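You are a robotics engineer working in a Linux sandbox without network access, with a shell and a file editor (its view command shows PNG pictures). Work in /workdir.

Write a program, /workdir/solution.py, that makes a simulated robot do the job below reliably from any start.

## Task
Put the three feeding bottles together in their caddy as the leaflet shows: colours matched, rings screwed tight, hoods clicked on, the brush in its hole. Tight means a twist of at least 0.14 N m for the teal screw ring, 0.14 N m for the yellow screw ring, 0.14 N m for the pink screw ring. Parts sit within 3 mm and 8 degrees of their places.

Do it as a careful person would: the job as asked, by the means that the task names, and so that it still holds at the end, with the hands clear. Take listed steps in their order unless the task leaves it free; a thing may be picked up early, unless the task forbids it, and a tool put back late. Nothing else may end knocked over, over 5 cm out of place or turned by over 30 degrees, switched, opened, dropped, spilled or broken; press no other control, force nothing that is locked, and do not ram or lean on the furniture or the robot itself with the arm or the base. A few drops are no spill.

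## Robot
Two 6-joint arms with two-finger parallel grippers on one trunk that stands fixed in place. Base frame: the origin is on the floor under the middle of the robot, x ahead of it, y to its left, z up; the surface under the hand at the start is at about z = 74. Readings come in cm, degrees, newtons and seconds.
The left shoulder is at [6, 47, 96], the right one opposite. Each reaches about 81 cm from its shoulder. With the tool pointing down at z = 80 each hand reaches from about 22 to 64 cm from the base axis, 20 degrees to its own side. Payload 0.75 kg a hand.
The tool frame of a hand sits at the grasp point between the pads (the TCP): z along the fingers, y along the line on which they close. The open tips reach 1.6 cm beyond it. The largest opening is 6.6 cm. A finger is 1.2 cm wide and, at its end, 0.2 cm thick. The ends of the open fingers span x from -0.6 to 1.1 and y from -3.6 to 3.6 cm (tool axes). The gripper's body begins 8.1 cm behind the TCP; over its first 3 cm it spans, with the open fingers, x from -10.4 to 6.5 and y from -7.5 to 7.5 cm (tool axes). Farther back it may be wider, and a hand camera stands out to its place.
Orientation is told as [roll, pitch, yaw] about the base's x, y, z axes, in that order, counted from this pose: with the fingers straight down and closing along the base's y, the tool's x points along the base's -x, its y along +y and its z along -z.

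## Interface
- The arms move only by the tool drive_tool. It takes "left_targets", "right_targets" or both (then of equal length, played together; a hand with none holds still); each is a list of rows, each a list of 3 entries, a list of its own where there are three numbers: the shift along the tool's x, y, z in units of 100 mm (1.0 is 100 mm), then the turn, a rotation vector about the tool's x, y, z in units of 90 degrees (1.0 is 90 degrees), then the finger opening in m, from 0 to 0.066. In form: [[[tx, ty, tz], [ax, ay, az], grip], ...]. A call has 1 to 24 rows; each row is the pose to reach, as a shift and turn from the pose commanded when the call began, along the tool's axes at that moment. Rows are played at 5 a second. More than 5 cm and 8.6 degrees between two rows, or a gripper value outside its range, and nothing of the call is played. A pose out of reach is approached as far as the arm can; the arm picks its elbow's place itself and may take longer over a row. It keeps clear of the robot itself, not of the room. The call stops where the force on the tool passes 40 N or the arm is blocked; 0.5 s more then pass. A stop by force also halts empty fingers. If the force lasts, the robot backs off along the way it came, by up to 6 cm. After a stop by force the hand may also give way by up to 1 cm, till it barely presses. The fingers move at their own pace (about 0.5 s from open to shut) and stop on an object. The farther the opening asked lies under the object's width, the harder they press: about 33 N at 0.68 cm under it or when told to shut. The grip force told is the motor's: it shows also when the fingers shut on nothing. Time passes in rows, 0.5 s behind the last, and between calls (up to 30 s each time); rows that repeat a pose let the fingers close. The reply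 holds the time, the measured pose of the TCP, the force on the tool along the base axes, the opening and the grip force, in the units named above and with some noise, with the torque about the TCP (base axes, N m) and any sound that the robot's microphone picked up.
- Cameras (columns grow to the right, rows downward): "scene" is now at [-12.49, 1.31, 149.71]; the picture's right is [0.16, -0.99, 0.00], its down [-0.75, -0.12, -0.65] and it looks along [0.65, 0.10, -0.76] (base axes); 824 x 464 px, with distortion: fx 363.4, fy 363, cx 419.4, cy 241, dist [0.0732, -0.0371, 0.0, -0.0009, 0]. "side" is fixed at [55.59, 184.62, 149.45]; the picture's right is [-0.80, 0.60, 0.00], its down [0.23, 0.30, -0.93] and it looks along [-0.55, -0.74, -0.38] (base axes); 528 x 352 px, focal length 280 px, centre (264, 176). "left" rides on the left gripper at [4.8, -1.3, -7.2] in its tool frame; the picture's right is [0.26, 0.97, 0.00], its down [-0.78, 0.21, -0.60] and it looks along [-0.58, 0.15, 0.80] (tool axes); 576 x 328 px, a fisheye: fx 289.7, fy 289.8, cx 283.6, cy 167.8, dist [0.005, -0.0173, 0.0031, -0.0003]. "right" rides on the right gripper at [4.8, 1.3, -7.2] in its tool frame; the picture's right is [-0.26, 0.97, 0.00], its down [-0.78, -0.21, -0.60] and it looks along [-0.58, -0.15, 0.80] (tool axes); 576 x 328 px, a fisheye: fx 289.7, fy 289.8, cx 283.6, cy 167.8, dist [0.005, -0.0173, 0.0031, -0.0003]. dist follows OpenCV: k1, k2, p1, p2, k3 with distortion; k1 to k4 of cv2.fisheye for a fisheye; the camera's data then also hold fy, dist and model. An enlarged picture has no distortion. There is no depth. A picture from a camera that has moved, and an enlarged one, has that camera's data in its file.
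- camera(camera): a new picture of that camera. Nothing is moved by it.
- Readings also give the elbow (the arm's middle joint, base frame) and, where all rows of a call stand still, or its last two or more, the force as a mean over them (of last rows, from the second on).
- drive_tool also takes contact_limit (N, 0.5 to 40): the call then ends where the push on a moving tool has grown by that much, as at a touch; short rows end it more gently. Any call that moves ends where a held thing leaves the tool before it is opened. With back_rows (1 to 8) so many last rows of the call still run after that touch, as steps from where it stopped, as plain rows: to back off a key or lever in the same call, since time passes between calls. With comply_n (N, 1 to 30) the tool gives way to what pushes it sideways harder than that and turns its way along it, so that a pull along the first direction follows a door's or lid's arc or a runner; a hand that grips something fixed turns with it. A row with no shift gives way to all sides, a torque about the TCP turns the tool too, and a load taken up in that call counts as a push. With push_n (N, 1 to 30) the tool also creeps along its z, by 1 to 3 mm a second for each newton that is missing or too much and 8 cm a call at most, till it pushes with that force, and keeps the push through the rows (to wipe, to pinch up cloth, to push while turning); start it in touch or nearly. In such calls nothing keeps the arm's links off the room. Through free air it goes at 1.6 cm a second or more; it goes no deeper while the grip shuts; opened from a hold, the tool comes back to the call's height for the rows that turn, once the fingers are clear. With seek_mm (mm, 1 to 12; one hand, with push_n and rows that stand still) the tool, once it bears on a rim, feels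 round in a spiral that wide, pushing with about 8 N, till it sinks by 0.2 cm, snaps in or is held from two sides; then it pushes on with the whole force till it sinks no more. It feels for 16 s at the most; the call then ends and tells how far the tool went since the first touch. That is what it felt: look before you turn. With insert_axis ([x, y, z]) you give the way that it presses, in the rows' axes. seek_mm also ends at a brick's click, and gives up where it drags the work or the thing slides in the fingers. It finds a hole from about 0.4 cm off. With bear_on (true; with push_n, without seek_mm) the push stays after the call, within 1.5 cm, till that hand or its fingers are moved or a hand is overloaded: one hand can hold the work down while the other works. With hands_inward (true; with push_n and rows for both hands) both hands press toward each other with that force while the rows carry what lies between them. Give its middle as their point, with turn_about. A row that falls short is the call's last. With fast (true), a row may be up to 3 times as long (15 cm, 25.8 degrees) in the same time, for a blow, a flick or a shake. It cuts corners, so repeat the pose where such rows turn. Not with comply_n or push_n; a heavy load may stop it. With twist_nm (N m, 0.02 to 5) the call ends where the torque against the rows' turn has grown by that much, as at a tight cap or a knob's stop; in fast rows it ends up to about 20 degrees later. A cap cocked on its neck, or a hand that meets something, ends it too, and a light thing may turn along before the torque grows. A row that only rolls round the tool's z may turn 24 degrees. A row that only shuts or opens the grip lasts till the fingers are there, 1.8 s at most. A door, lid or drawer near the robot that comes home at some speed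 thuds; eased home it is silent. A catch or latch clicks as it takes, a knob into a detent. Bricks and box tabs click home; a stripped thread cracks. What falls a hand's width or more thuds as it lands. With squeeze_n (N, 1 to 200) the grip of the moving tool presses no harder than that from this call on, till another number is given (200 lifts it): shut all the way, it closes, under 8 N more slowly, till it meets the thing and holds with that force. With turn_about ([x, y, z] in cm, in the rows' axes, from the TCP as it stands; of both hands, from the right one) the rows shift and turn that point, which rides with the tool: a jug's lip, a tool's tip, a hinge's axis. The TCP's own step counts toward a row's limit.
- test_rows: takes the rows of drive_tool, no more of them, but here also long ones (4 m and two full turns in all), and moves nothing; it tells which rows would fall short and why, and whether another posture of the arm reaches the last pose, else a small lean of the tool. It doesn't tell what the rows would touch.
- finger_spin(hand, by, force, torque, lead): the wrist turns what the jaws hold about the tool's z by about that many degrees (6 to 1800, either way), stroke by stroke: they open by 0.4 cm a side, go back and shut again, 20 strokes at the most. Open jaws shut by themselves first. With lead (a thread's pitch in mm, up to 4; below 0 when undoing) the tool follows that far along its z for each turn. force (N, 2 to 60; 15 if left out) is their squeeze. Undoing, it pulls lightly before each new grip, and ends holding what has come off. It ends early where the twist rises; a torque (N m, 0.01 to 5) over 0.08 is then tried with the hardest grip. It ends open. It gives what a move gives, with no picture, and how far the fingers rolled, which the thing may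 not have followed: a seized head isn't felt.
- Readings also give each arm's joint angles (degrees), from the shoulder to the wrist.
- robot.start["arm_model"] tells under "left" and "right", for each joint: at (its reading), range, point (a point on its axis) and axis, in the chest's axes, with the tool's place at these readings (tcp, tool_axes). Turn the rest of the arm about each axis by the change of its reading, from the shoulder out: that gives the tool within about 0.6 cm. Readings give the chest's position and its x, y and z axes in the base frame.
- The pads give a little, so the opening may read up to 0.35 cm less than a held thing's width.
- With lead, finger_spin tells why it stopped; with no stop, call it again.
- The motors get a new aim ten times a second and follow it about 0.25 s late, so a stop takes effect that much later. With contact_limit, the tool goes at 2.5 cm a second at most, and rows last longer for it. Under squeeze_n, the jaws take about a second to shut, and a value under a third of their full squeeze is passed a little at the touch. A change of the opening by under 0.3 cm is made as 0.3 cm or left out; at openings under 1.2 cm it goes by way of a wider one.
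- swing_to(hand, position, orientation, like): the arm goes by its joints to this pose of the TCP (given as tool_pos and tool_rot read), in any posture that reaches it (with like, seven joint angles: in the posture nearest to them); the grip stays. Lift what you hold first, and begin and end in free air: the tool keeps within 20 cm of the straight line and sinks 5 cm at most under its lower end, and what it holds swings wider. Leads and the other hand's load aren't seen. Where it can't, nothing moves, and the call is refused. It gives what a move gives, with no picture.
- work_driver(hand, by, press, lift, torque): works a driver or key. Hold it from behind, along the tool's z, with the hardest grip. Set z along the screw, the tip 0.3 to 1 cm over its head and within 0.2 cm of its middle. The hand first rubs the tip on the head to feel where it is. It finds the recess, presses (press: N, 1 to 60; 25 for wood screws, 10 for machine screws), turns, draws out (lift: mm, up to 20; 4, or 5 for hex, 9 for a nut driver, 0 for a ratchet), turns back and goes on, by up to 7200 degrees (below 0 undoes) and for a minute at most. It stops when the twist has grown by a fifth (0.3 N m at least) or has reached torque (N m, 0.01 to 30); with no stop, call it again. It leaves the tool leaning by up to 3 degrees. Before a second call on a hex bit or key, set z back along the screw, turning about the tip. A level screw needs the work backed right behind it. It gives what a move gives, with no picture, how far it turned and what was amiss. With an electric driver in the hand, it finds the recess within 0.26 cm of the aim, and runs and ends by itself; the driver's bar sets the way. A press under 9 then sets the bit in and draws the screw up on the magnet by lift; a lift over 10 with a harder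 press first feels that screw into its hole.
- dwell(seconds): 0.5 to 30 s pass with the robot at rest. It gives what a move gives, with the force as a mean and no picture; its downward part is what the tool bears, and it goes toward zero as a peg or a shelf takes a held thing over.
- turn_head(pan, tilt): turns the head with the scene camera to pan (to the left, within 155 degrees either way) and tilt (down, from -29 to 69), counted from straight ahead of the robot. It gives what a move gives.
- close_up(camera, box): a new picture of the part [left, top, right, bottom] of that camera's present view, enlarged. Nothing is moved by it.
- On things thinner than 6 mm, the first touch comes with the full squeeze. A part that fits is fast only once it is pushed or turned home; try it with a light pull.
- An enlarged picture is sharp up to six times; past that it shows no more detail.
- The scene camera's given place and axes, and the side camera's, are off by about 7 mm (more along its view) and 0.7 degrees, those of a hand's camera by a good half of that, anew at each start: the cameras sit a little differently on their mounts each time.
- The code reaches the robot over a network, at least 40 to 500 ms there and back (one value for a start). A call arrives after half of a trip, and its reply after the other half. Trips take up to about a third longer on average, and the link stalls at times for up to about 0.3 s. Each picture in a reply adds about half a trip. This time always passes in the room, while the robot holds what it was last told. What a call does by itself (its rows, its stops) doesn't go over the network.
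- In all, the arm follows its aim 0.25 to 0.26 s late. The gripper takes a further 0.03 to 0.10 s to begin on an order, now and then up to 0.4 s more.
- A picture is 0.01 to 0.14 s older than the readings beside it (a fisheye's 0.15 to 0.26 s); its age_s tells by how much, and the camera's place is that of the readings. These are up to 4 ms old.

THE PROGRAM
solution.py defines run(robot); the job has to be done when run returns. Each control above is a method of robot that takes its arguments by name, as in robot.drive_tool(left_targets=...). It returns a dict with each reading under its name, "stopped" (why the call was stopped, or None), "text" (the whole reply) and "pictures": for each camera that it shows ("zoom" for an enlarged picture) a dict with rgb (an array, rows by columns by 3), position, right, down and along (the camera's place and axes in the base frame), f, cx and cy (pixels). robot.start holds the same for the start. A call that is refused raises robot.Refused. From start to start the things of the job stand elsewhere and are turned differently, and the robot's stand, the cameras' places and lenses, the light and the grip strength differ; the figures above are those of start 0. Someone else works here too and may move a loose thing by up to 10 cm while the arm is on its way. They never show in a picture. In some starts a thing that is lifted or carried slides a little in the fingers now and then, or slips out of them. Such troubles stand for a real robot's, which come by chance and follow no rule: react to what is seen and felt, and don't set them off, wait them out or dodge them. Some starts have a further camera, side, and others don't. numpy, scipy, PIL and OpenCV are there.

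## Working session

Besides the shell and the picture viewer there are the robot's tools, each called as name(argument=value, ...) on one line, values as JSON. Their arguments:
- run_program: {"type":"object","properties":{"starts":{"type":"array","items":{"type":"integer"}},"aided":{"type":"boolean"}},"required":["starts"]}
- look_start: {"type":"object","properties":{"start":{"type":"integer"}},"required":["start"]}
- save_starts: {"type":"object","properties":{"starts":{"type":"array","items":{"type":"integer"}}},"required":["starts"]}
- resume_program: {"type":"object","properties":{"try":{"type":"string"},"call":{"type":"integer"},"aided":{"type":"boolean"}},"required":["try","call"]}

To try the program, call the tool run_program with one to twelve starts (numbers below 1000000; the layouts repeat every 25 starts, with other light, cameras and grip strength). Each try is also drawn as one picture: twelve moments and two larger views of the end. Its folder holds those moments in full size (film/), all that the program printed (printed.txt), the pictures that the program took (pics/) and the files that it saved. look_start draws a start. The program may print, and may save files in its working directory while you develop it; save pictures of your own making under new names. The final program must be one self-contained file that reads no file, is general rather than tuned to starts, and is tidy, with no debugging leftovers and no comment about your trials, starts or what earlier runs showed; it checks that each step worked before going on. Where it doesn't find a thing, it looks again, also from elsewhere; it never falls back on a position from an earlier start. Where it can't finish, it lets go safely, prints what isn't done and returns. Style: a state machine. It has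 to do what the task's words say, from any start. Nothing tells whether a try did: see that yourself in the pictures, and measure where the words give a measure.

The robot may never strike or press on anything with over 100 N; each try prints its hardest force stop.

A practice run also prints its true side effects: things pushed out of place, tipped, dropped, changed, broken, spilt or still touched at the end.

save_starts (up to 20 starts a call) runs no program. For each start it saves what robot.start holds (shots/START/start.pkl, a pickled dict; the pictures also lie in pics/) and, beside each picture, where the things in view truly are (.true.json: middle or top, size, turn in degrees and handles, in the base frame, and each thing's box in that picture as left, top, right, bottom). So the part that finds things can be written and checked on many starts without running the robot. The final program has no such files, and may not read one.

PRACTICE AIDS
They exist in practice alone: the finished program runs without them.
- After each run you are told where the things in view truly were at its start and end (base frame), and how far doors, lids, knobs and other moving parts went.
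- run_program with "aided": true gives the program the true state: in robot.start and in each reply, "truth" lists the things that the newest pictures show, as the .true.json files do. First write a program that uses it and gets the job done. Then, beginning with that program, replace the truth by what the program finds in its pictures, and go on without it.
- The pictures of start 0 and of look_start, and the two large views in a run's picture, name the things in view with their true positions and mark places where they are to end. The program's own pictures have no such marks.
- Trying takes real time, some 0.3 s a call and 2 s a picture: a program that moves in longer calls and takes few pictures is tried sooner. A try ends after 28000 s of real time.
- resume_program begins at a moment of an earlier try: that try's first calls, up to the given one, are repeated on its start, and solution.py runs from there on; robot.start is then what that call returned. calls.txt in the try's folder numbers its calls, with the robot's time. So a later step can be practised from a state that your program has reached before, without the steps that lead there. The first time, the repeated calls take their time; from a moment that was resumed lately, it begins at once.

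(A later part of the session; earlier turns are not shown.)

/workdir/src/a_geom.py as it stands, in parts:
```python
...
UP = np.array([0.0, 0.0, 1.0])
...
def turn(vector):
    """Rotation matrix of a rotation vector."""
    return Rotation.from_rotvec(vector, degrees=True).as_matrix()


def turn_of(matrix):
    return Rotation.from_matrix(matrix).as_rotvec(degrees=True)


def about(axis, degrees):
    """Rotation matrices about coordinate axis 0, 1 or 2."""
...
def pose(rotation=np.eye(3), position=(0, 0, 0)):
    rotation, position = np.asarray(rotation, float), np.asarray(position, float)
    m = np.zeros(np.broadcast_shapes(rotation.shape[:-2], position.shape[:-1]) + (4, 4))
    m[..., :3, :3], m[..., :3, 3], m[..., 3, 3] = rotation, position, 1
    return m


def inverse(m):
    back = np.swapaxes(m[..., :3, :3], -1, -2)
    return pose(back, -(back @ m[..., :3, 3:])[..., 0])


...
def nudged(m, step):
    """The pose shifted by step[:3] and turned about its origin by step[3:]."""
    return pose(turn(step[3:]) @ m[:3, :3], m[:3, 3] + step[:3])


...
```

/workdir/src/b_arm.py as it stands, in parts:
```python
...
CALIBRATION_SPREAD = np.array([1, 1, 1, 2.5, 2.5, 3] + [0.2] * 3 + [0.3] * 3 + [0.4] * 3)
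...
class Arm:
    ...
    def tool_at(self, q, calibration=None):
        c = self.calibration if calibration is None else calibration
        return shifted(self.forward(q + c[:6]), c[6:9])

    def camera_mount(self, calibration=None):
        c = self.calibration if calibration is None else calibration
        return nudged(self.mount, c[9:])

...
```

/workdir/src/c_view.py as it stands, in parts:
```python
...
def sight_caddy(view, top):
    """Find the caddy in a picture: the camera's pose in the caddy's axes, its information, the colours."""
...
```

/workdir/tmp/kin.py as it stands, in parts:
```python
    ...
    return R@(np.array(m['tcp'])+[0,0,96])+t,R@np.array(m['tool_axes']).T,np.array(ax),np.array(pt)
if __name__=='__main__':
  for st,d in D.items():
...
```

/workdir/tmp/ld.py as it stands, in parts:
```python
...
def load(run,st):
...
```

```bash
cd /workdir && cat src/c_view.py; cat src/x_gather.py; cat tmp/ld.py
```

```text
# ---------------------------------------------------------------- pictures

def picture_pose(picture):
    u, _, v = np.linalg.svd(np.c_[picture["right"], picture["down"], picture["along"]])
    return pose(u @ v, picture["position"])


def lens_pixels(lens, points):
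    """Pixels of points in a camera's own axes."""
    x, y, z = np.moveaxis(points, -1, 0)
    if "dist" in lens:
        r = np.maximum(np.hypot(x, y), 1e-9)
        theta = np.arctan2(r, z)
        scale = theta * np.polyval([*lens["dist"][3::-1], 1], np.minimum(theta, 1.4) ** 2) / r
    else:
        scale = 1 / np.maximum(z, 0.3)
    return np.stack([lens["cx"] + lens["f"] * scale * x, lens["cy"] + lens["f"] * scale * y], -1)


class View:
    """An enlarged, undistorted picture from a hand camera."""

    def __init__(self, arm, picture):
        self.arm, self.rgb = arm, picture["rgb"]
        self.lens = {key: picture[key] for key in ("f", "cx", "cy")}
        self.q = arm.backward(picture_pose(picture) @ inverse(arm.mount))[0]
        self.gap = arm.gap
        self.update()

    def update(self):
        """Take the camera's pose from the arm's present calibration."""
        self.tool = self.arm.tool_at(self.q)
        self.camera = self.tool @ self.arm.camera_mount()

    def pixels(self, points, camera=None):
        camera = self.camera if camera is None else camera
        return lens_pixels(self.lens, (points - camera[:3, 3]) @ camera[:3, :3])

    def rays(self, pixels):
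        flat = (np.asarray(pixels, float) - [self.lens["cx"], self.lens["cy"]]) / self.lens["f"]
        return unit(np.concatenate([flat, np.ones_like(flat[..., :1])], -1) @ self.camera[:3, :3].T)

    def on_level(self, pixels, height):
        rays, eye = self.rays(pixels), self.camera[:3, 3]
        return eye + rays * (height - eye[2]) / np.minimum(rays[..., 2:], -1e-3)

    def inside(self, pixels, border=0):
        size = np.array(self.rgb.shape[1::-1])
        return np.all((pixels >= border) & (pixels <= size - 1 - border), -1)

    @staticmethod
    def sample(image, pixels):
        return map_coordinates(image, [pixels[..., 1], pixels[..., 0]], order=1, mode="nearest")


def photograph(arm, points, margin=6):
    """A picture of the part of the hand camera's view that holds the points."""
    whole = arm.robot.start["pictures"][arm.name]
    camera = arm.tool @ arm.camera_mount()
    pixels = lens_pixels(whole, (points - camera[:3, 3]) @ camera[:3, :3])
    size = np.array(whole["rgb"].shape[1::-1])
    low = np.clip(pixels.min(0) - margin, 0, size - 50)
    high = np.clip(pixels.max(0) + margin, low + 50, size)
    reply = arm.robot.close_up(camera=arm.name, box=[int(v) for v in (*low, *high)])
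    return View(arm, reply["pictures"]["zoom"])


def looking_at(arm, target, distance, azimuth, tilt, roll=0.0):
    """The tool pose that shows a target just beyond the finger tips, at that distance."""
    axes = pointing(azimuth, tilt, roll)
    sight = unit([-0.27, 0.07 * arm.side, 1])
    return pose(axes, target - axes @ (arm.mount[:3, 3] + distance * sight))


def ball(centre, radius):
    return np.asarray(centre) + radius * unit([p for p in itertools.product((-1, 0, 1), repeat=3) if any(p)])


# ---------------------------------------------------------------- the caddy

# In the caddy's axes: origin on its top at the middle hole, x away from the dots, y along the row.
HOLE_PITCH, HOLE_RADIUS = 8.6, 2.79
DOT_X, DOT_RADIUS = -4.03, 0.8
BRUSH_HOLE_Y, BRUSH_HOLE_RADIUS = -15.28, 0.66
CADDY_LOW, CADDY_HIGH = np.array([-5.375, -17.72, -3.0]), np.array([4.17, 13.05, 0.0])
DOTS = np.array([[DOT_X, i * HOLE_PITCH, 0] for i in (1, 0, -1)])
CADDY_CORNERS = np.array([[x, y, 0] for x, y in ((CADDY_LOW[0], CADDY_LOW[1]), (CADDY_LOW[0], CADDY_HIGH[1]),
                                                 (CADDY_HIGH[0], CADDY_HIGH[1]), (CADDY_HIGH[0], CADDY_LOW[1]))])
COLOURS = ("teal", "yellow", "pink")


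def caddy_outline():
    """Points on the edges of the caddy's white top, and their directions into the white."""
    points, inward = [], []
    circles = [([0, dot[1], 0], HOLE_RADIUS, 32) for dot in DOTS] + [(dot, DOT_RADIUS, 20) for dot in DOTS]
    for centre, radius, count in circles + [([0, BRUSH_HOLE_Y, 0], BRUSH_HOLE_RADIUS, 16)]:
        out = about(2, np.arange(count) * 360 / count)[:, :, 0]
        points.append(centre + radius * out)
        inward.append(out)
    for a, b in zip(CADDY_CORNERS, np.roll(CADDY_CORNERS, -1, 0)):
        shares = np.linspace(0.03, 0.97, int(2 * norm(b - a)))[:, None]
        points.append(a + shares * (b - a))
        inward.append(np.tile(unit(np.cross(b - a, UP)), (len(shares), 1)))
    return np.vstack(points), np.vstack(inward)


CADDY_EDGES, CADDY_INWARD = caddy_outline()


def coloured_dots(view):
    """Round coloured patches on white, as (colour, pixel, area)."""
    hue, saturation, _ = cv2.split(cv2.cvtColor(
        cv2.GaussianBlur(view.rgb, (0, 0), 1).astype(np.float32) / 255, cv2.COLOR_RGB2HSV))
    found = []
    for colour, middle in zip(COLOURS, (172, 47, 338)):
        mask = (abs((hue - middle + 180) % 360 - 180) < 22) & (saturation > 0.27)
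        count, labels, stats, centres = cv2.connectedComponentsWithStats(mask.astype(np.uint8))
        for i in range(1, count):
            if 30 < stats[i, 4] < 5000:
                patch = (labels == i).astype(np.uint8)
                rim = cv2.dilate(patch, np.ones((9, 9))) > cv2.dilate(patch, np.ones((5, 5)))
                if np.median(saturation[rim]) < 0.24:
                    found.append((colour, centres[i], stats[i, 4]))
    return found


def caddy_by_dots(view, top):
    """A rough pose of the caddy and its colours from left to right, or None."""
    dots = []
    for colour, pixel, area in coloured_dots(view):
        place = view.on_level(pixel, top)
        across, down = view.on_level(pixel + np.eye(2), top) - place
        if 0.55 < area * norm(np.cross(across, down)) / (math.pi * DOT_RADIUS ** 2) < 1.7:
            dots.append((colour, place))
    best, least = None, 2.5
    for row in itertools.permutations(dots, 3):
        a, b, c = (place for _, place in row)
        if len({colour for colour, _ in row}) == 3 and a[1] > c[1]:
            error = abs(norm(a - c) / 2 - HOLE_PITCH) + 1.5 * norm(a + c - 2 * b)
            if error < least:
                along = unit(a - c)
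                axes = np.c_[np.cross(along, UP), along, UP]
                best = pose(axes, b - axes @ DOTS[1]), [colour for colour, _ in row], np.array([a, b, c])
                least = error
    return best


def camera_by_caddy(view, camera, reach=(14, 8, 4, 2)):
    """Refine a camera pose, given in the caddy's axes, on the caddy's edges.

    Gives the pose and the information on it, or None where the edges do not fit."""
    white = view.rgb.min(2).astype(np.float32)
    for width in reach:
        at = view.pixels(CADDY_EDGES, camera)
        along = unit(view.pixels(CADDY_EDGES + 0.01 * np.cross(CADDY_INWARD, UP), camera) - at)
        normal = along[:, ::-1] * [1, -1]
        normal *= np.sign(np.sum((view.pixels(CADDY_EDGES + 0.01 * CADDY_INWARD, camera) - at) * normal, 1))[:, None]
        offsets = np.arange(-width - 2, width + 2.1, 0.5)
        lines = at[:, None] + offsets[:, None] * normal[:, None]
        shade = sum(view.sample(white, lines + k * along[:, None]) for k in (-1, 0, 1)) / 3
        seen = view.inside(lines).all(1)
        if seen.sum() < 100:
            return None
        level = np.median(shade[seen, -1])
        rise = (shade[:, 3:-2] - shade[:, :-5]) * (shade[:, 5:] > 0.88 * level)
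        seen &= rise.max(1) > 0.04 * level
        edge = at + (offsets[0] + 0.75 + 0.5 * peak_of(shade[:, 3:-2] - shade[:, :-5], rise.argmax(1)))[:, None] * normal
        if seen.sum() < 100:
            return None

        def misses(step):
            return np.sum((view.pixels(CADDY_EDGES[seen], nudged(camera, step)) - edge[seen]) * normal[seen], 1)

        step = np.zeros(6)
        for _ in range(3):
            weight = 1 / np.hypot(misses(step) / (0.2 * width), 1)
            step, info = gauss_newton(lambda s: weight * misses(s), step, 1)
        miss = abs(misses(step))
        camera = nudged(camera, step)
    return (camera, info) if np.median(miss) < 0.35 and (miss < 0.6).sum() > 130 else None


def peak_of(rows, index):
    """The place of each row's peak near its index, between the samples."""
    index = np.clip(index, 1, rows.shape[1] - 2)
    a, b, c = (rows[np.arange(len(rows)), index + k] for k in (-1, 0, 1))
    return index + np.clip(0.5 * (a - c) / np.minimum(a - 2 * b + c, -1e-6), -1, 1)


def sight_caddy(view, top):
    """Find the caddy in a picture: the camera's pose in the caddy's axes, its information, the colours."""
    rough = caddy_by_dots(view, top)
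    if rough is None:
        return None
    caddy, colours, places = rough
    camera, pixels = inverse(caddy) @ view.camera, view.pixels(places)
    step, _ = gauss_newton(lambda s: np.r_[(view.pixels(DOTS, nudged(camera, s)) - pixels).ravel(),
                                           s[:3] / 3, s[3:] / 3], np.zeros(6), 4)
    fit = camera_by_caddy(view, nudged(camera, step))
    return fit and (*fit, colours)


def calibrate(arms, sightings, caddy):
    """Fit the arms' calibrations and the caddy's pose to sightings (view, camera in caddy, information)."""
    size = len(CALIBRATION_SPREAD)
    model_noise = np.diag([0.035] * 3 + [0.05] * 3) ** 2
    weights = [np.linalg.cholesky(np.linalg.inv(0.3 * np.linalg.inv(info) + model_noise)).T
               for _, _, info in sightings]
    spread = np.r_[20, 20, 0.4, 10, np.tile(CALIBRATION_SPREAD, len(arms))]

    def placed(x):
        return nudged(caddy, np.r_[x[:3], 0, 0, x[3]])

    def misses(x):
        out = []
        for i, arm in enumerate(arms):
            own = [k for k, s in enumerate(sightings) if s[0].arm is arm]
            if own:
                c = x[4 + i * size:4 + (i + 1) * size]
                told = (inverse(placed(x)) @ arm.tool_at(np.array([sightings[k][0].q for k in own]), c)
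                        @ arm.camera_mount(c))
                seen = np.array([sightings[k][1] for k in own])
                steps = np.c_[told[:, :3, 3] - seen[:, :3, 3],
                              turn_of(told[:, :3, :3] @ np.swapaxes(seen[:, :3, :3], 1, 2))]
                out += [weights[k] @ step for k, step in zip(own, steps)]
        return np.array(out)

    x = np.r_[np.zeros(4), np.concatenate([arm.calibration for arm in arms])]
    trust = np.ones((len(sightings), 1))
    for _ in range(5):
        x, _ = gauss_newton(lambda v: np.r_[(trust * misses(v)).ravel(), v / spread], x, 1)
        trust = 1 / np.hypot(norm(misses(x)) / 4, 1)[:, None]
    for i, arm in enumerate(arms):
        arm.calibration = x[4 + i * size:4 + (i + 1) * size]
    return placed(x), norm(misses(x))

import pickle, time
def calibration_poses(arm, caddy, count):
    """Poses that show the caddy and differ as much as they can in their joint angles."""
    middle = apply(caddy, np.array([[-1, -2.0, 0]]))[0]
    tools = np.array([looking_at(arm, middle, distance, -arm.side * azimuth, tilt, roll)
                      for distance in (27, 33, 40) for azimuth in range(-10, 100, 15)
                      for tilt in (10, 20, 30, 40, 50) for roll in (-135, -90, -45, 0, 45, 90, 135)])
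    low = apply(tools, np.array([[0, 0, 2], [6.5, 0, -7], [-12, 0, -11], [0, 8, -8], [0, -8, -8]]))
    tools = tools[(arm.ease(tools) > 0.5) & (low[..., 2].min(1) > caddy[2, 3] + 13)
                  & (low[..., 0].max(1) < caddy[0, 3] + 6)]
    q = arm.joints_for(tools)[0] / [20, 15, 25, 35, 25, 90]
    chosen = [int(np.argmin(norm(q - arm.q / [20, 15, 25, 35, 25, 90])))]
    while len(chosen) < count:
        chosen.append(int(np.argmax(norm(q[:, None] - q[chosen]).min(1))))
    order = [chosen.pop(0)]
    while chosen:
        order.append(chosen.pop(int(np.argmin(norm((q[chosen] - q[order[-1]]) * [20, 15, 25, 35, 25, 90])))))
    return tools[order]

def run(robot):
    arms=[Arm(robot,h) for h in HANDS]; out={'views':[]}
    def go(arm,T):
        q,sp=arm.joints_for(T)
        if arm.ease(T)<0: print('unreach',arm.name,T[:3,3].round(1),arm.ease(T).round(1)); return False
        arm.follow(arm.joint_path(arm.q,q)); return True
    def park(a): return pose(pointing(0,0),[28,47*a.side,110])
    def keep(tag,v): out['views'].append(dict(tag=tag,hand=v.arm.name,rgb=v.rgb,lens=v.lens,q=v.q,gap=v.gap,qs=[a.q.copy() for a in arms],gaps=[a.gap for a in arms]))
    for a in arms: a.swing(park(a))
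    caddy=pose(np.eye(3),[53,0,78]); S=[]
    for a in arms:
        s=a.side;n=0
        todo=[looking_at(a,np.array([53,0,78.]),42,-40*s,25,30*s)]
        while todo:
            T=todo.pop(0);go(a,T)
            v=photograph(a,apply(caddy,CADDY_CORNERS),40 if n<2 else 12); keep('cal',v)
            f=sight_caddy(v,78)
            if f is None: print('no caddy',a.name,T[:3,3].round()); continue
            S.append((v,f[0],f[1]));n+=1
            c=v.camera@inverse(f[0])
            if len(S)==1: caddy=pose(about(2,np.degrees(np.arctan2(c[1,0],c[0,0]))),[c[0,3],c[1,3],78])
            caddy[2,3]=78
            caddy,m=calibrate(arms,S,caddy)
            if n==1: todo=list(calibration_poses(a,caddy,12))
        go(a,park(a))
    print(caddy[:3,3].round(2),np.degrees(np.arctan2(caddy[1,0],caddy[0,0])),m.round(1),[a.calibration.round(2) for a in arms])
    out['cal']=[a.calibration for a in arms];out['caddy']=caddy
    L,R=arms
    def side(a,eye,az,targets):
        axes=pointing(az,72);T=pose(axes,np.array(eye)-axes@a.mount[:3,3])
        if not go(a,shifted(T,[0,0,16])): return
        a.follow(a.line(T,2));a.settle(T)
        for n,c,r in targets: keep(dict(name=n,centre=c),photograph(a,ball(c,r),2))
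        a.follow(a.line(shifted(T,[0,0,16]),2))
    if 'head pan, tilt' in robot.start:
        side(L,[30,56,79.5],-62,[('bottle',[40.5,35.3,80.4],6.5),('neck',[40.5,35.3,84.4],3.3),('teat',[33.8,34.8,77],3)])
        side(L,[41,57,79.5],-50,[('vent',[56,38.3,77.7],4.5),('venttop',[56,38.3,80],2.6)])
        go(L,park(L))
        side(R,[31,-52,78.5],30,[('hood',[49.4,-41.9,76.1],3.5)])
        side(R,[30,-40,78.5],88,[('ring',[28.1,-20.2,76.3],3.3),('brush',[33.5,-13,80.9],6.5),('brushlow',[33.5,-13,78],3.5)])
        go(R,park(R))
    for a in arms:
        for tx,ty in ((38,35),(62,32),(40,5),(62,8)):
            c=np.array([tx,ty*a.side,75.]);az=np.degrees(np.arctan2(c[1]-47*a.side,c[0]-6))
            for tilt in (15,25,35):
                T=looking_at(a,c,46,az,tilt)
                if a.ease(T)>0: break
            if go(a,T): keep('survey',photograph(a,ball(c,22)))
        for op in (0,3,6.6):
            a.grip(op);keep('own',photograph(a,apply(a.tool,ball([0,0,0],4.5))))
        go(a,park(a))
    pickle.dump(out,open('log.pkl','wb'))
import sys,pickle;sys.path.insert(0,'/workdir')
import glob
src=''.join(open(f).read() for f in sorted(glob.glob('/workdir/src/[a-w]_*.py')))
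exec(compile(src,'lib','exec'))
np.set_printoptions(linewidth=200,suppress=True,precision=2)
class Rb: pass
def load(run,st):
    d=pickle.load(open(f'/workdir/runs/{run}_start{st}/log.pkl','rb'))
    r=Rb();r.start=pickle.load(open(f'/workdir/shots/{st%25}/start.pkl','rb'))
    arms={h:Arm(r,h) for h in HANDS}
    for h,c in zip(HANDS,d['cal']): arms[h].calibration=c
    V=[]
    for e in d['views']:
        v=View.__new__(View);v.arm=arms[e['hand']];v.rgb=e['rgb'];v.lens=e['lens'];v.q=e['q'];v.gap=e['gap'];v.tag=e['tag'];v.e=e;v.update();V.append(v)
    return d,arms,V
def grid(ims,n,name='/workdir/tmp/a.png',size=None):
    if size: ims=[cv2.resize(i,(size,size),interpolation=cv2.INTER_AREA) for i in ims]
    ims=list(ims)
    while len(ims)%n: ims.append(np.zeros_like(ims[0]))
    cv2.imwrite(name,np.vstack([np.hstack(ims[i:i+n]) for i in range(0,len(ims),n)])[:,:,::-1])
def poly(im,uv,col,closed=False): cv2.polylines(im,[np.round(uv*16).astype(np.int32)],closed,col,1,cv2.LINE_AA,4)
def rectify(v,T,e1,e2,r1,r2,s=30,off=np.zeros(3),gamma=.55,step=2):
    a=np.arange(r1[0],r1[1],1/s);b=np.arange(r2[1],r2[0],-1/s)
    P=off+a[None,:,None]*np.array(e1)+b[:,None,None]*np.array(e2)
    uv=v.pixels(apply(T,P.reshape(-1,3))).reshape(len(b),len(a),2).astype(np.float32)
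    im=cv2.remap(v.rgb,uv[...,0],uv[...,1],cv2.INTER_CUBIC)
    im=(255*(im/255.)**gamma).astype(np.uint8);o=im.copy()
    for x in np.arange(np.ceil(r1[0]/step)*step,r1[1],step):
        u=int(round((x-r1[0])*s));cv2.line(o,(u,0),(u,len(b)),(255,0,0),1);cv2.putText(im,f'{x:g}',(u+2,12),0,.4,(0,0,255))
    for y in np.arange(np.ceil(r2[0]/step)*step,r2[1],step):
        u=int(round((r2[1]-y)*s));cv2.line(o,(0,u),(len(a),u),(255,0,0),1);cv2.putText(im,f'{y:g}',(2,u-2),0,.4,(0,0,255))
    return cv2.addWeighted(im,.7,o,.3,0)
```

View /workdir/start0/pics/000_scene.png

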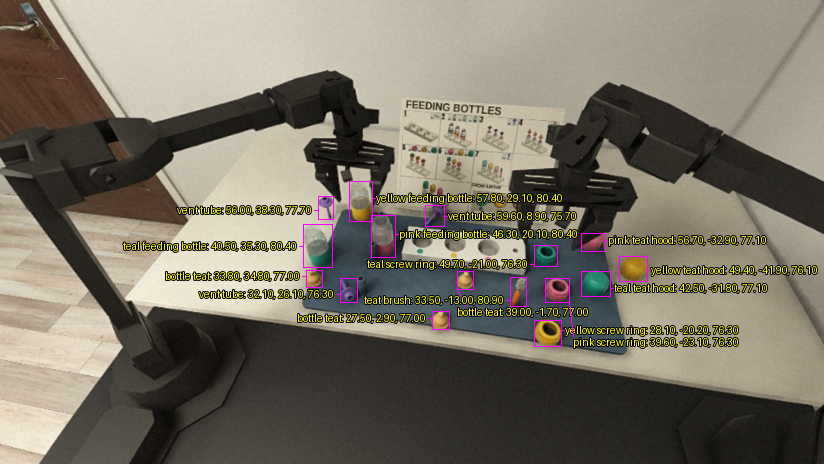

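```bash
cd /workdir && cat tmp/kin2.py; echo ------; cat tmp/kin3.py; echo -----; cat tmp/tr.py; ls runs/007_start0 runs/007_start13; cat runs/007_start*/printed.txt | head -60
```

```text
from kin import *
import sys
def precise_q(m,e):
    h=e['h'];q=np.array(e['r'][h+'_joint angles'])[J];return q
def prep(d,h):
    L=[e for e in d['log'] if e['h']==h and e['fit'][2]<.3 and e['fit'][3]>200]
    m=d['model'][h];prev=None
    for e in d['log']:
        if e['h']!=h: continue
        e['q']=precise_q(m,e);e['dq']=np.sign(e['q']-prev) if prev is not None else np.zeros(6);prev=e['q']
        p,R,ax,pt=fk(m,e['q']);e['ax'],e['pt'],e['Rt'],e['tcp']=ax,pt,R,p
        ms=[(.8,(pt[1]+pt[2])/2,1),(.7,(pt[2]+pt[4])/2,2),(.9,p-12*R[:,2]-1*R[:,0],5)]
        e['tau']=np.array([sum(np.cross(c-pt[j],[0,0,-9.81*w])@ax[j]/100 for w,c,k in ms if k>=j) for j in range(6)])
    return L
def predict(e,x,terms):
    dq=x[:6].copy();k=12
    if 'g' in terms: dq=dq+x[k:k+6]*e['tau'];k+=6
    if 's' in terms: dq=dq+x[k:k+6]*np.sign(e['tau'])*(abs(e['tau'])>1e-4);k+=6
    if 'b' in terms: dq=dq+x[k:k+6]*e['dq'];k+=6
    if 'k' in terms: dq=dq+x[k:k+6]*(e['q']-[45,20,80,0,60,0])/45;k+=6
    cp,cR=e['cam'];cp=cp+e['Rt']@x[6:9];cR=Rot.from_rotvec(e['Rt']@x[9:12],degrees=True).as_matrix()@cR
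    for j in range(5,-1,-1):
        Q=Rot.from_rotvec(e['ax'][j]*dq[j],degrees=True).as_matrix();cp=e['pt'][j]+Q@(cp-e['pt'][j]);cR=Q@cR
    if 't' in terms: cp=cp+x[k:k+3];k+=3
    return cp,cR
for terms in sys.argv[1:]:
  print('=====',terms)
  for st,d in D.items():
    Ls=[prep(d,h) for h in('left','right')]
    n=12+6*len([t for t in terms if t in 'gsbk'])+3*('t' in terms)
    def res(x,full=False):
        out=[]
        for i,L in enumerate(Ls):
            for e in L:
                cp,cR=predict(e,x[4+i*n:4+(i+1)*n],terms)
                Y=Rot.from_rotvec([0,0,x[3]],degrees=True).as_matrix()
                tp=Y@e['fit'][0]+e['C']+x[:3];tR=Y@e['fit'][1]
                rv=Rot.from_matrix(tR@cR.T).as_rotvec(degrees=True)
                out.append(np.r_[(tp-cp)*10,rv])
        out=np.array(out)
        if full: return out
        return np.r_[(out/[.3,.3,.3,.06,.06,.06]).ravel(),x/np.r_[2,2,.1,1,np.tile(np.r_[[3]*6,[.3]*3,[.4]*3,[2]*(n-12)],2)]]
    r=least_squares(res,np.zeros(4+2*n),method='lm',max_nfev=500)
    o=res(r.x,True)
    print(st,'C',r.x[:4],'rms',o.std(0))
    for i in(0,1):
        x=r.x[4+i*n:4+(i+1)*n];print('   off',x[:6],'cam',x[6:12],*[x[k:k+6] for k in range(12,n,6)])
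------
from kin import *
def ik(m,p,R,q):
    q=q.copy()
    for i in range(6):
        p1,R1,ax,pt=fk(m,q)
        Jm=np.r_[np.cross(ax,p1-pt).T,ax.T]
        q+=np.degrees(np.linalg.solve(Jm,np.r_[p-p1,Rot.from_matrix(R@R1.T).as_rotvec()]))
    return q
for st in (0,6,15):
  d=pickle.load(open(f'../runs/004_start{st}/log.pkl','rb'))
  for h in('left','right'):
    m=d['model'][h];prev=None;rows=[]
    for e in d['log']:
        if e['h']!=h: continue
        q=np.array(e['r'][h+'_joint angles'])[J];qc=ik(m,e['p'],e['R'],q)
        p,R,ax,pt=fk(m,q)
        ms=[(.8,(pt[1]+pt[2])/2,1),(.7,(pt[2]+pt[4])/2,2),(.9,p-12*R[:,2]-1*R[:,0],5)]
        tau=np.array([sum(np.cross(c-pt[j],[0,0,-9.81*w])@ax[j]/100 for w,c,k in ms if k>=j) for j in range(6)])
        if prev is not None: rows.append((qc-prev,q-qc,tau))
        prev=qc
    A=np.array(rows)
    if st==6 and h=='right':
        for r in A: print(r[0].round(0),r[1],r[2][[1,2,4]])
    out=[]
    for j in range(6):
        ok=abs(A[:,0,j])>2.5
        X=np.c_[np.ones(ok.sum()),np.sign(A[ok,0,j])];c=np.linalg.lstsq(X,A[ok,1,j],rcond=None)[0]
        out.append(f'{c[0]:.2f},{c[1]:.2f}~{(X@c-A[ok,1,j]).std():.2f}')
    print(st,h,' | '.join(out))
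-----
import json,glob
for i in range(25):
    allt={}
    for f in glob.glob(f'shots/{i}/pics/*.true.json'):
        for t in json.load(open(f))['things']:
            allt[(t['name'],tuple(t['centre']))]=t
    print('---',i,len(allt))
    line=[]
    for k in sorted(allt,key=lambda k:(k[0].split()[-1],k[0])):
        t=allt[k]
        nm=k[0].replace('feeding bottle','B').replace('screw ring','R').replace('teat hood','H').replace('bottle teat','T').replace('vent tube','V').replace('teat brush','Br').replace('yellow ','y').replace('teal ','t').replace('pink ','p')
        line.append(f"{nm}({t['centre'][0]:.0f},{t['centre'][1]:.0f},{t['centre'][2]:.1f}"+(f" t{t['tilt']} y{t['yaw']:.0f}" if t['tilt'] else '')+")")
    print(' '.join(line))
runs/007_start0:
calls.txt
film
film.png
log.pkl
pics
printed.txt
solution.py

runs/007_start13:
calls.txt
film
film.png
log.pkl
pics
printed.txt
solution.py
unreach left [48.6 19.7 93. ] -1.0
no caddy left [43. 10. 93.]
no caddy right [ 41.  -3. 109.]
[48.29  2.15 78.06] 0.5533995803473898 [3.3 5.5 3.9 8.  7.9 2.3 8.7 4.2 7.  4.3 1.9 3.8 2.9 3.  5.5 1.5 3.8 1.5
 3.8 4.1 3.7 1.5 4.5 3.7] [array([-1.23, -0.63,  0.28,  2.77,  1.8 , -4.32,  0.02,  0.22, -0.11,
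       -0.09, -0.2 , -0.16,  0.01, -0.14,  0.11]), array([-0.44,  0.09, -0.05,  2.25,  0.06, -3.18, -0.02, -0.22,  0.1 ,
       -0.13, -0.01, -0.44, -0.06,  0.04, -0.06])]
unreach right [ 38.9 -49.   96.9] -0.2
no caddy left [46. -8. 93.]
no caddy right [ 50. -13.  95.]
no caddy right [ 35. -18.  99.]
[58.51 -7.61 77.98] 0.6760611867466294 [3.  2.9 4.6 4.1 1.9 6.5 7.3 2.2 4.8 2.7 3.6 6.9 3.5 3.4 0.7 2.9 3.  9.4
 1.7 6.8 5.3 2.4 2.6] [array([-0.13,  0.27,  0.16, -2.6 ,  2.89, -0.78,  0.04, -0.26,  0.07,
        0.11, -0.17, -0.04, -0.01,  0.36,  0.03]), array([ 1.42,  0.34, -0.63, -3.27,  0.55, -4.25, -0.04,  0.26, -0.06,
        0.46,  0.05, -0.04, -0.13, -0.01, -0.06])]
no caddy left [ 42.  16. 104.]
no caddy left [41. 19. 93.]
no caddy right [46.  8. 93.]
no caddy right [41.  2. 95.]
no caddy right [53. -3. 99.]
[58.95 12.31 78.1 ] 0.5056169549157218 [4.4 3.5 5.9 3.1 8.9 4.1 5.8 2.8 8.1 6.8 6.5 4.9 2.9 3.5 3.4 2.7 5.2 5.9
 4.  4.  2.3] [array([-0.09,  0.03, -0.3 , -1.11,  0.54,  1.12,  0.02,  0.02, -0.02,
        0.53, -0.27, -0.89,  0.06,  0.23, -0.  ]), array([ 0.56,  0.18, -0.47, -0.51, -1.59, -0.65, -0.02, -0.02, -0.01,
       -0.41, -0.47, -0.25, -0.2 ,  0.11,  0.04])]
```

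```bash
cd /workdir && cat > tmp/k4.py <<'EOF'
from ld import *
from scipy.optimize import least_squares
import os
def sights(run,st):
    fn=f'/workdir/tmp/s_{run}_{st}.pkl'
    d,arms,V=load(run,st)
    if os.path.exists(fn): F=pickle.load(open(fn,'rb'))
    else:
        F=[sight_caddy(v,78) if v.tag in('cal','survey') else None for v in V]; pickle.dump(F,open(fn,'wb'))
    return d,arms,[(v,f[0],f[1]) for v,f in zip(V,F) if f]
def chain(arm,q):
    a=q*arm.mirror
    R0=about(2,a[0]);R1=R0@about(1,a[1]+arm.bend);el=arm.shoulder+arm.upper*R1[:,2]
    R2=R0@about(1,a[1]+a[2]);wr=el+arm.fore*R2[:,2];R3=R2@about(2,a[3]);R4=R3@about(1,a[4]);R5=R4@about(2,a[5])
    ax=np.array([UP,R0[:,1],R0[:,1],R2[:,2],R3[:,1],R4[:,2]])*arm.mirror[:,None]
    pt=np.array([arm.shoulder,arm.shoulder,el,wr,wr,wr])
    ms=[(.8,(arm.shoulder+el)/2,1),(.7,(el+wr)/2,2),(.9,wr+8*R5[:,2]-1*R5[:,0],5)]
    return np.array([sum(np.cross(c-pt[j],[0,0,-9.81*w])@ax[j]/100 for w,c,k in ms if k>=j) for j in range(6)])
if __name__=='__main__':
  for terms in sys.argv[1:]:
    print('=====',terms)
    for run,st,C in (('007',0,(49.5,1.75)),('007',13,None),('007',23,None)):
        d,arms,S=sights(run,st)
        A=list(arms.values())
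        Q=np.array([s[0].q for s in S]);own=np.array([A.index(s[0].arm) for s in S]);tau=np.array([chain(s[0].arm,s[0].q) for s in S])
        dq=np.zeros_like(Q)
        for k in range(1,len(S)): dq[k]=np.sign(Q[k]-Q[k-1]) if own[k]==own[k-1] else 0
        seen=np.array([s[1] for s in S])
        n=15+6*len([t for t in terms if t in 'gsbk'])+3*('r' in terms)
        W=np.array([np.linalg.cholesky(np.linalg.inv(0.3*np.linalg.inv(s[2])+np.diag([.03]*3+[.05]*3)**2)).T for s in S])
        def res(x,full=False):
            cad=nudged(d['caddy'],np.r_[x[:3],0,0,x[3]]);out=np.zeros((len(S),6))
            for i,a in enumerate(A):
                c=x[4+i*n:4+(i+1)*n];o=own==i;q=Q[o].copy();k=15
                if 'g' in terms: q+=c[k:k+6]*tau[o];k+=6
                if 's' in terms: q+=c[k:k+6]*np.sign(tau[o]);k+=6
                if 'b' in terms: q+=c[k:k+6]*dq[o];k+=6
                if 'k' in terms: q+=c[k:k+6]*(Q[o]-[45,20,80,0,60,0])/45;k+=6
                T=a.tool_at(q,c[:15])
                if 'r' in terms: T=pose(turn(c[k:k+3]),a.shoulder-turn(c[k:k+3])@a.shoulder)@T
                told=inverse(cad)@T@a.camera_mount(c[:15])
                out[o]=np.c_[told[:,:3,3]-seen[o][:,:3,3],turn_of(told[:,:3,:3]@np.swapaxes(seen[o][:,:3,:3],1,2))]
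            if full: return out,cad
            return np.r_[(W@out[...,None]).ravel(),x/np.r_[20,20,.4,10,np.tile(np.r_[CALIBRATION_SPREAD,[2]*(n-15)],2)]]
        r=least_squares(res,np.zeros(4+2*n),method='lm',max_nfev=2000)
        o,cad=res(r.x,True)
        print(st,len(S),'C',cad[:3,3],np.degrees(np.arctan2(cad[1,0],cad[0,0])).round(2),'rms',o.std(0)*[10,10,10,1,1,1],'cost',round(r.cost))
        for i in(0,1):
            x=r.x[4+i*n:4+(i+1)*n];print('   off',x[:6],'base',x[6:9],'cam',x[9:15],*[x[k:k+6] for k in range(15,n,6)])
EOF
export OMP_NUM_THREADS=1 OPENBLAS_NUM_THREADS=1; cd tmp && python k4.py x g s gs b k gk
```

```text
===== x
0 27 C [48.32  2.13 78.03] 0.53 rms [0.8  0.63 1.   0.11 0.15 0.15] cost 318
   off [-1.24 -0.59  0.24  2.75  1.78 -4.34] base [ 0.02  0.23 -0.1 ] cam [-0.08 -0.18 -0.13  0.01 -0.13  0.11]
   off [-0.46  0.1  -0.07  2.26  0.05 -3.17] base [-0.02 -0.23  0.1 ] cam [-0.12 -0.01 -0.42 -0.04  0.04 -0.06]
13 27 C [58.49 -7.59 78.01] 0.69 rms [0.9  0.79 1.03 0.14 0.14 0.1 ] cost 291
   off [-0.15  0.18  0.24 -2.6   2.89 -0.79] base [ 0.04 -0.3   0.06] cam [ 0.13 -0.14 -0.07  0.04  0.36  0.03]
   off [ 1.42  0.25 -0.58 -3.27  0.56 -4.29] base [-0.04  0.3  -0.07] cam [ 0.46  0.02 -0.05 -0.19 -0.   -0.06]
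23 24 C [59.   12.37 78.08] 0.51 rms [1.12 0.64 1.01 0.16 0.2  0.12] cost 324
   off [-0.18  0.01 -0.27 -1.06  0.49  1.02] base [ 0.02  0.03 -0.01] cam [ 0.54 -0.27 -0.89  0.13  0.21  0.  ]
   off [ 0.56  0.2  -0.53 -0.5  -1.59 -0.67] base [-0.02 -0.03  0.01] cam [-0.41 -0.49 -0.19 -0.22  0.12  0.04]
===== g
0 27 C [48.3   2.06 78.08] 0.47 rms [0.8  0.63 0.92 0.1  0.16 0.13] cost 278
   off [-1.21 -0.72  1.29  2.77  1.84 -4.32] base [ 0.02  0.19 -0.09] cam [-0.1  -0.17 -0.15  0.02 -0.05  0.11] [ 0.    0.02 -0.31 -0.21  0.19 -2.63]
   off [-0.5  -0.21  0.14  2.25  0.06 -3.16] base [-0.02 -0.19  0.09] cam [-0.12 -0.01 -0.48 -0.04  0.05 -0.06] [ 0.    0.03 -0.02 -0.04  0.1  -0.27]
13 27 C [58.51 -7.58 77.93] 0.69 rms [0.83 0.73 1.06 0.09 0.14 0.08] cost 227
   off [-0.17  0.08  0.44 -2.58  2.85 -0.83] base [ 0.04 -0.31  0.03] cam [ 0.13 -0.15  0.01  0.02  0.33  0.03] [ 0.   -0.   -0.03  0.5   0.16 -1.12]
   off [ 1.41  0.35 -0.64 -3.25  0.52 -4.29] base [-0.04  0.31 -0.01] cam [ 0.48  0.04  0.03 -0.15 -0.06 -0.06] [ 0.   -0.01  0.02  0.38  0.13  0.96]
23 24 C [58.97 12.2  78.06] 0.41 rms [1.05 0.58 0.97 0.1  0.2  0.12] cost 248
   off [-0.05  0.1  -0.41 -1.04  0.44  1.07] base [0.01 0.01 0.08] cam [ 0.56 -0.28 -0.73  0.1   0.11  0.  ] [ 0.   -0.01  0.02  0.58  0.5  -2.26]
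   off [ 0.5  -0.31 -0.85 -0.49 -1.62 -0.63] base [-0.01 -0.01 -0.07] cam [-0.4  -0.46 -0.25 -0.16  0.14  0.04] [ 0.    0.04  0.17  0.22  0.09 -0.33]
===== s
0 27 C [48.32  2.12 78.04] 0.52 rms [0.79 0.66 1.   0.09 0.16 0.14] cost 299
   off [-1.23 -0.12  0.05  2.78  1.77 -4.33] base [ 0.02  0.23 -0.11] cam [-0.09 -0.18 -0.15  0.02 -0.09  0.11] [ 0.   -0.46  0.18 -0.05 -0.04 -0.06]
   off [-0.46  0.02 -0.01  2.25  0.07 -3.16] base [-0.02 -0.23  0.11] cam [-0.12 -0.01 -0.41 -0.04  0.03 -0.06] [ 0.    0.06 -0.05  0.02  0.03 -0.03]
13 27 C [58.49 -7.56 77.97] 0.7 rms [0.84 0.74 1.03 0.11 0.14 0.1 ] cost 252
   off [-0.16  0.02  0.07 -2.59  2.82 -0.8 ] base [ 0.04 -0.31  0.03] cam [ 0.13 -0.16 -0.04  0.07  0.34  0.03] [ 0.    0.06  0.27  0.11  0.09 -0.  ]
   off [ 1.43  0.05 -0.11 -3.24  0.53 -4.3 ] base [-0.04  0.31 -0.03] cam [ 0.48  0.04 -0.   -0.18 -0.03 -0.06] [ 0.    0.21 -0.45  0.07  0.01  0.04]
23 24 C [58.97 12.38 78.05] 0.53 rms [1.06 0.61 1.02 0.13 0.2  0.12] cost 288
   off [-0.16 -0.01 -0.05 -1.04  0.49  1.08] base [ 0.02  0.03 -0.04] cam [ 0.55 -0.29 -0.86  0.12  0.16  0.  ] [ 0.   -0.06 -0.18  0.11  0.08 -0.06]
   off [ 0.59  0.04 -0.09 -0.5  -1.62 -0.66] base [-0.02 -0.03  0.05] cam [-0.4  -0.47 -0.15 -0.18  0.09  0.04] [ 0.    0.15 -0.38  0.08  0.05 -0.04]
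===== gs
0 27 C [48.3   2.06 78.08] 0.47 rms [0.78 0.64 0.92 0.09 0.16 0.13] cost 269
   off [-1.2  -0.15  0.26  2.78  1.81 -4.32] base [ 0.02  0.2  -0.09] cam [-0.1  -0.17 -0.14  0.03 -0.04  0.11] [ 0.    0.02 -0.31 -0.13  0.37 -1.98] [ 0.   -0.58  1.03 -0.04 -0.05 -0.02]
   off [-0.49 -0.04  0.05  2.26  0.09 -3.15] base [-0.02 -0.2   0.08] cam [-0.12 -0.01 -0.48 -0.02  0.06 -0.06] [ 0.    0.03 -0.06 -0.23 -0.15  0.3 ] [ 0.   -0.16  0.21  0.07  0.07 -0.03]
13 27 C [58.47 -7.57 77.97] 0.7 rms [0.81 0.7  1.08 0.09 0.13 0.08] cost 217
   off [-0.15  0.    0.06 -2.59  2.86 -0.82] base [ 0.04 -0.32  0.01] cam [ 0.13 -0.16 -0.03  0.04  0.34  0.03] [ 0.   -0.    0.02  0.42 -0.12 -2.7 ] [0.   0.01 0.26 0.03 0.1  0.07]
   off [ 1.43  0.07 -0.13 -3.27  0.53 -4.27] base [-0.04  0.32 -0.01] cam [ 0.48  0.04 -0.   -0.13 -0.07 -0.06] [ 0.   -0.01  0.04  0.54 -0.02  0.53] [ 0.    0.26 -0.53 -0.06  0.04  0.  ]
23 24 C [58.97 12.16 78.05] 0.39 rms [1.03 0.59 0.95 0.1  0.2  0.11] cost 236
   off [-0.02  0.02 -0.09 -1.04  0.43  1.07] base [0.01 0.01 0.1 ] cam [ 0.56 -0.28 -0.72  0.1   0.11  0.  ] [ 0.   -0.01  0.03  0.56  0.65 -1.73] [ 0.    0.1  -0.37  0.01 -0.04 -0.02]
   off [ 0.49 -0.07 -0.27 -0.5  -1.58 -0.55] base [-0.01 -0.01 -0.08] cam [-0.39 -0.46 -0.28 -0.17  0.16  0.04] [ 0.    0.04  0.31 -0.06 -0.47  2.8 ] [ 0.   -0.28 -1.08  0.09  0.08 -0.09]
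===== b
0 27 C [48.37  2.12 78.01] 0.51 rms [0.78 0.63 0.94 0.09 0.14 0.11] cost 236
   off [-1.27 -0.54  0.17  2.86  1.77 -4.41] base [ 0.02  0.26 -0.09] cam [-0.08 -0.18 -0.1   0.04 -0.12  0.11] [-0.02 -0.06 -0.07 -0.16 -0.1  -0.11]
   off [-0.47  0.11 -0.1   2.22  0.06 -3.14] base [-0.02 -0.26  0.1 ] cam [-0.13 -0.01 -0.38 -0.06  0.04 -0.06] [ 0.03 -0.04 -0.02 -0.01 -0.02 -0.08]
13 27 C [58.51 -7.61 77.95] 0.67 rms [0.88 0.72 0.99 0.13 0.14 0.08] cost 256
   off [-0.15  0.21  0.21 -2.56  2.9  -0.82] base [ 0.04 -0.3   0.06] cam [ 0.14 -0.14 -0.03  0.03  0.38  0.03] [-0.    0.    0.02 -0.12  0.01  0.03]
   off [ 1.4   0.29 -0.54 -3.27  0.51 -4.3 ] base [-0.04  0.3  -0.05] cam [ 0.47  0.03 -0.05 -0.18 -0.02 -0.06] [-0.01  0.02 -0.   -0.04 -0.01 -0.08]
23 24 C [59.07 12.35 77.99] 0.49 rms [1.08 0.66 0.96 0.11 0.18 0.09] cost 233
   off [-0.12  0.16 -0.41 -1.11  0.47  1.07] base [0.02 0.1  0.01] cam [ 0.56 -0.29 -0.81  0.18  0.2   0.  ] [-0.02 -0.06 -0.01 -0.15 -0.05 -0.06]
   off [ 0.56  0.24 -0.52 -0.46 -1.63 -0.63] base [-0.02 -0.1   0.02] cam [-0.39 -0.5  -0.08 -0.17  0.13  0.05] [ 0.02  0.02 -0.04 -0.14 -0.07 -0.03]
===== k
0 27 C [48.28  2.07 78.  ] 0.48 rms [0.81 0.65 0.89 0.11 0.14 0.12] cost 234
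   off [-1.23 -0.85  0.28  2.72  1.99 -4.34] base [ 0.02  0.19 -0.05] cam [-0.14 -0.16  0.13  0.06 -0.09  0.11] [ 0.34  0.37  0.27 -0.12  0.05 -0.03]
   off [-0.54 -0.24  0.11  2.24  0.25 -3.16] base [-0.02 -0.19  0.06] cam [-0.17 -0.01 -0.25 -0.06  0.06 -0.06] [ 0.33  0.34  0.19 -0.08  0.08  0.  ]
13 27 C [58.54 -7.56 77.91] 0.71 rms [0.83 0.74 0.97 0.11 0.14 0.1 ] cost 214
   off [-0.21 -0.14  0.4  -2.59  3.12 -0.82] base [ 0.04 -0.27  0.06] cam [ 0.07 -0.15  0.24  0.02  0.34  0.03] [ 0.38  0.35  0.29 -0.15  0.1  -0.  ]
   off [ 1.44  0.34 -0.72 -3.27  0.61 -4.3 ] base [-0.04  0.27 -0.04] cam [ 0.47  0.03  0.08 -0.18 -0.02 -0.06] [ 0.05  0.04  0.1  -0.11  0.08 -0.01]
23 24 C [58.96 12.22 78.  ] 0.42 rms [1.04 0.66 0.96 0.08 0.21 0.1 ] cost 179
   off [-0.   -0.25 -0.21 -1.02  0.69  1.07] base [0.01 0.03 0.12] cam [ 0.54 -0.25 -0.47  0.11  0.17 -0.  ] [ 0.34  0.17  0.16 -0.28 -0.07 -0.04]
   off [ 0.47 -0.5  -0.02 -0.49 -1.31 -0.64] base [-0.01 -0.03 -0.09] cam [-0.5  -0.46  0.11 -0.17  0.12  0.04] [ 0.5   0.46  0.28 -0.16  0.13 -0.  ]
===== gk
0 27 C [48.33  2.04 77.99] 0.46 rms [0.77 0.63 0.83 0.1  0.14 0.1 ] cost 198
   off [-1.23 -1.33  0.59  2.76  2.   -4.36] base [ 0.02  0.21 -0.05] cam [-0.14 -0.15  0.1   0.04 -0.02  0.11] [ 0.    0.1  -0.14 -0.67 -0.03 -1.52] [ 0.3  -0.01  0.27 -0.24  0.04 -0.04]
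   off [-0.58  0.32 -0.58  2.25  0.24 -3.17] base [-0.02 -0.21  0.07] cam [-0.17 -0.01 -0.24 -0.05  0.07 -0.06] [ 0.   -0.07  0.17 -0.34 -0.04  0.12] [ 0.32  0.67  0.24 -0.17  0.08  0.  ]
13 27 C [58.53 -7.6  77.87] 0.69 rms [0.77 0.75 0.98 0.09 0.14 0.08] cost 188
   off [-0.19  0.68 -0.27 -2.58  3.08 -0.83] base [ 0.04 -0.28  0.05] cam [ 0.08 -0.15  0.23  0.01  0.33  0.03] [ 0.   -0.11  0.16  0.47  0.06 -0.71] [ 0.32  0.75  0.32 -0.03  0.1  -0.  ]
   off [ 1.43  0.67 -1.55 -3.25  0.62 -4.29] base [-0.04  0.28 -0.02] cam [ 0.46  0.02  0.14 -0.16 -0.04 -0.06] [ 0.   -0.06  0.24  0.31 -0.    1.3 ] [ 0.12  0.44  0.23 -0.05  0.13 -0.02]
23 24 C [59.01 12.2  77.97] 0.41 rms [1.06 0.6  0.88 0.08 0.21 0.09] cost 156
   off [ 0.01 -0.11 -1.09 -1.03  0.66  1.09] base [0.01 0.06 0.15] cam [ 0.53 -0.25 -0.43  0.11  0.13 -0.  ] [ 0.   -0.    0.19  0.12  0.33 -1.03] [ 0.3   0.31  0.32 -0.25  0.07 -0.04]
   off [ 0.45 -0.19 -0.72 -0.5  -1.32 -0.61] base [-0.01 -0.06 -0.12] cam [-0.49 -0.47  0.08 -0.19  0.14  0.04] [ 0.   -0.03  0.16 -0.46 -0.04  1.5 ] [ 0.47  0.59  0.3  -0.29  0.11 -0.  ]
```

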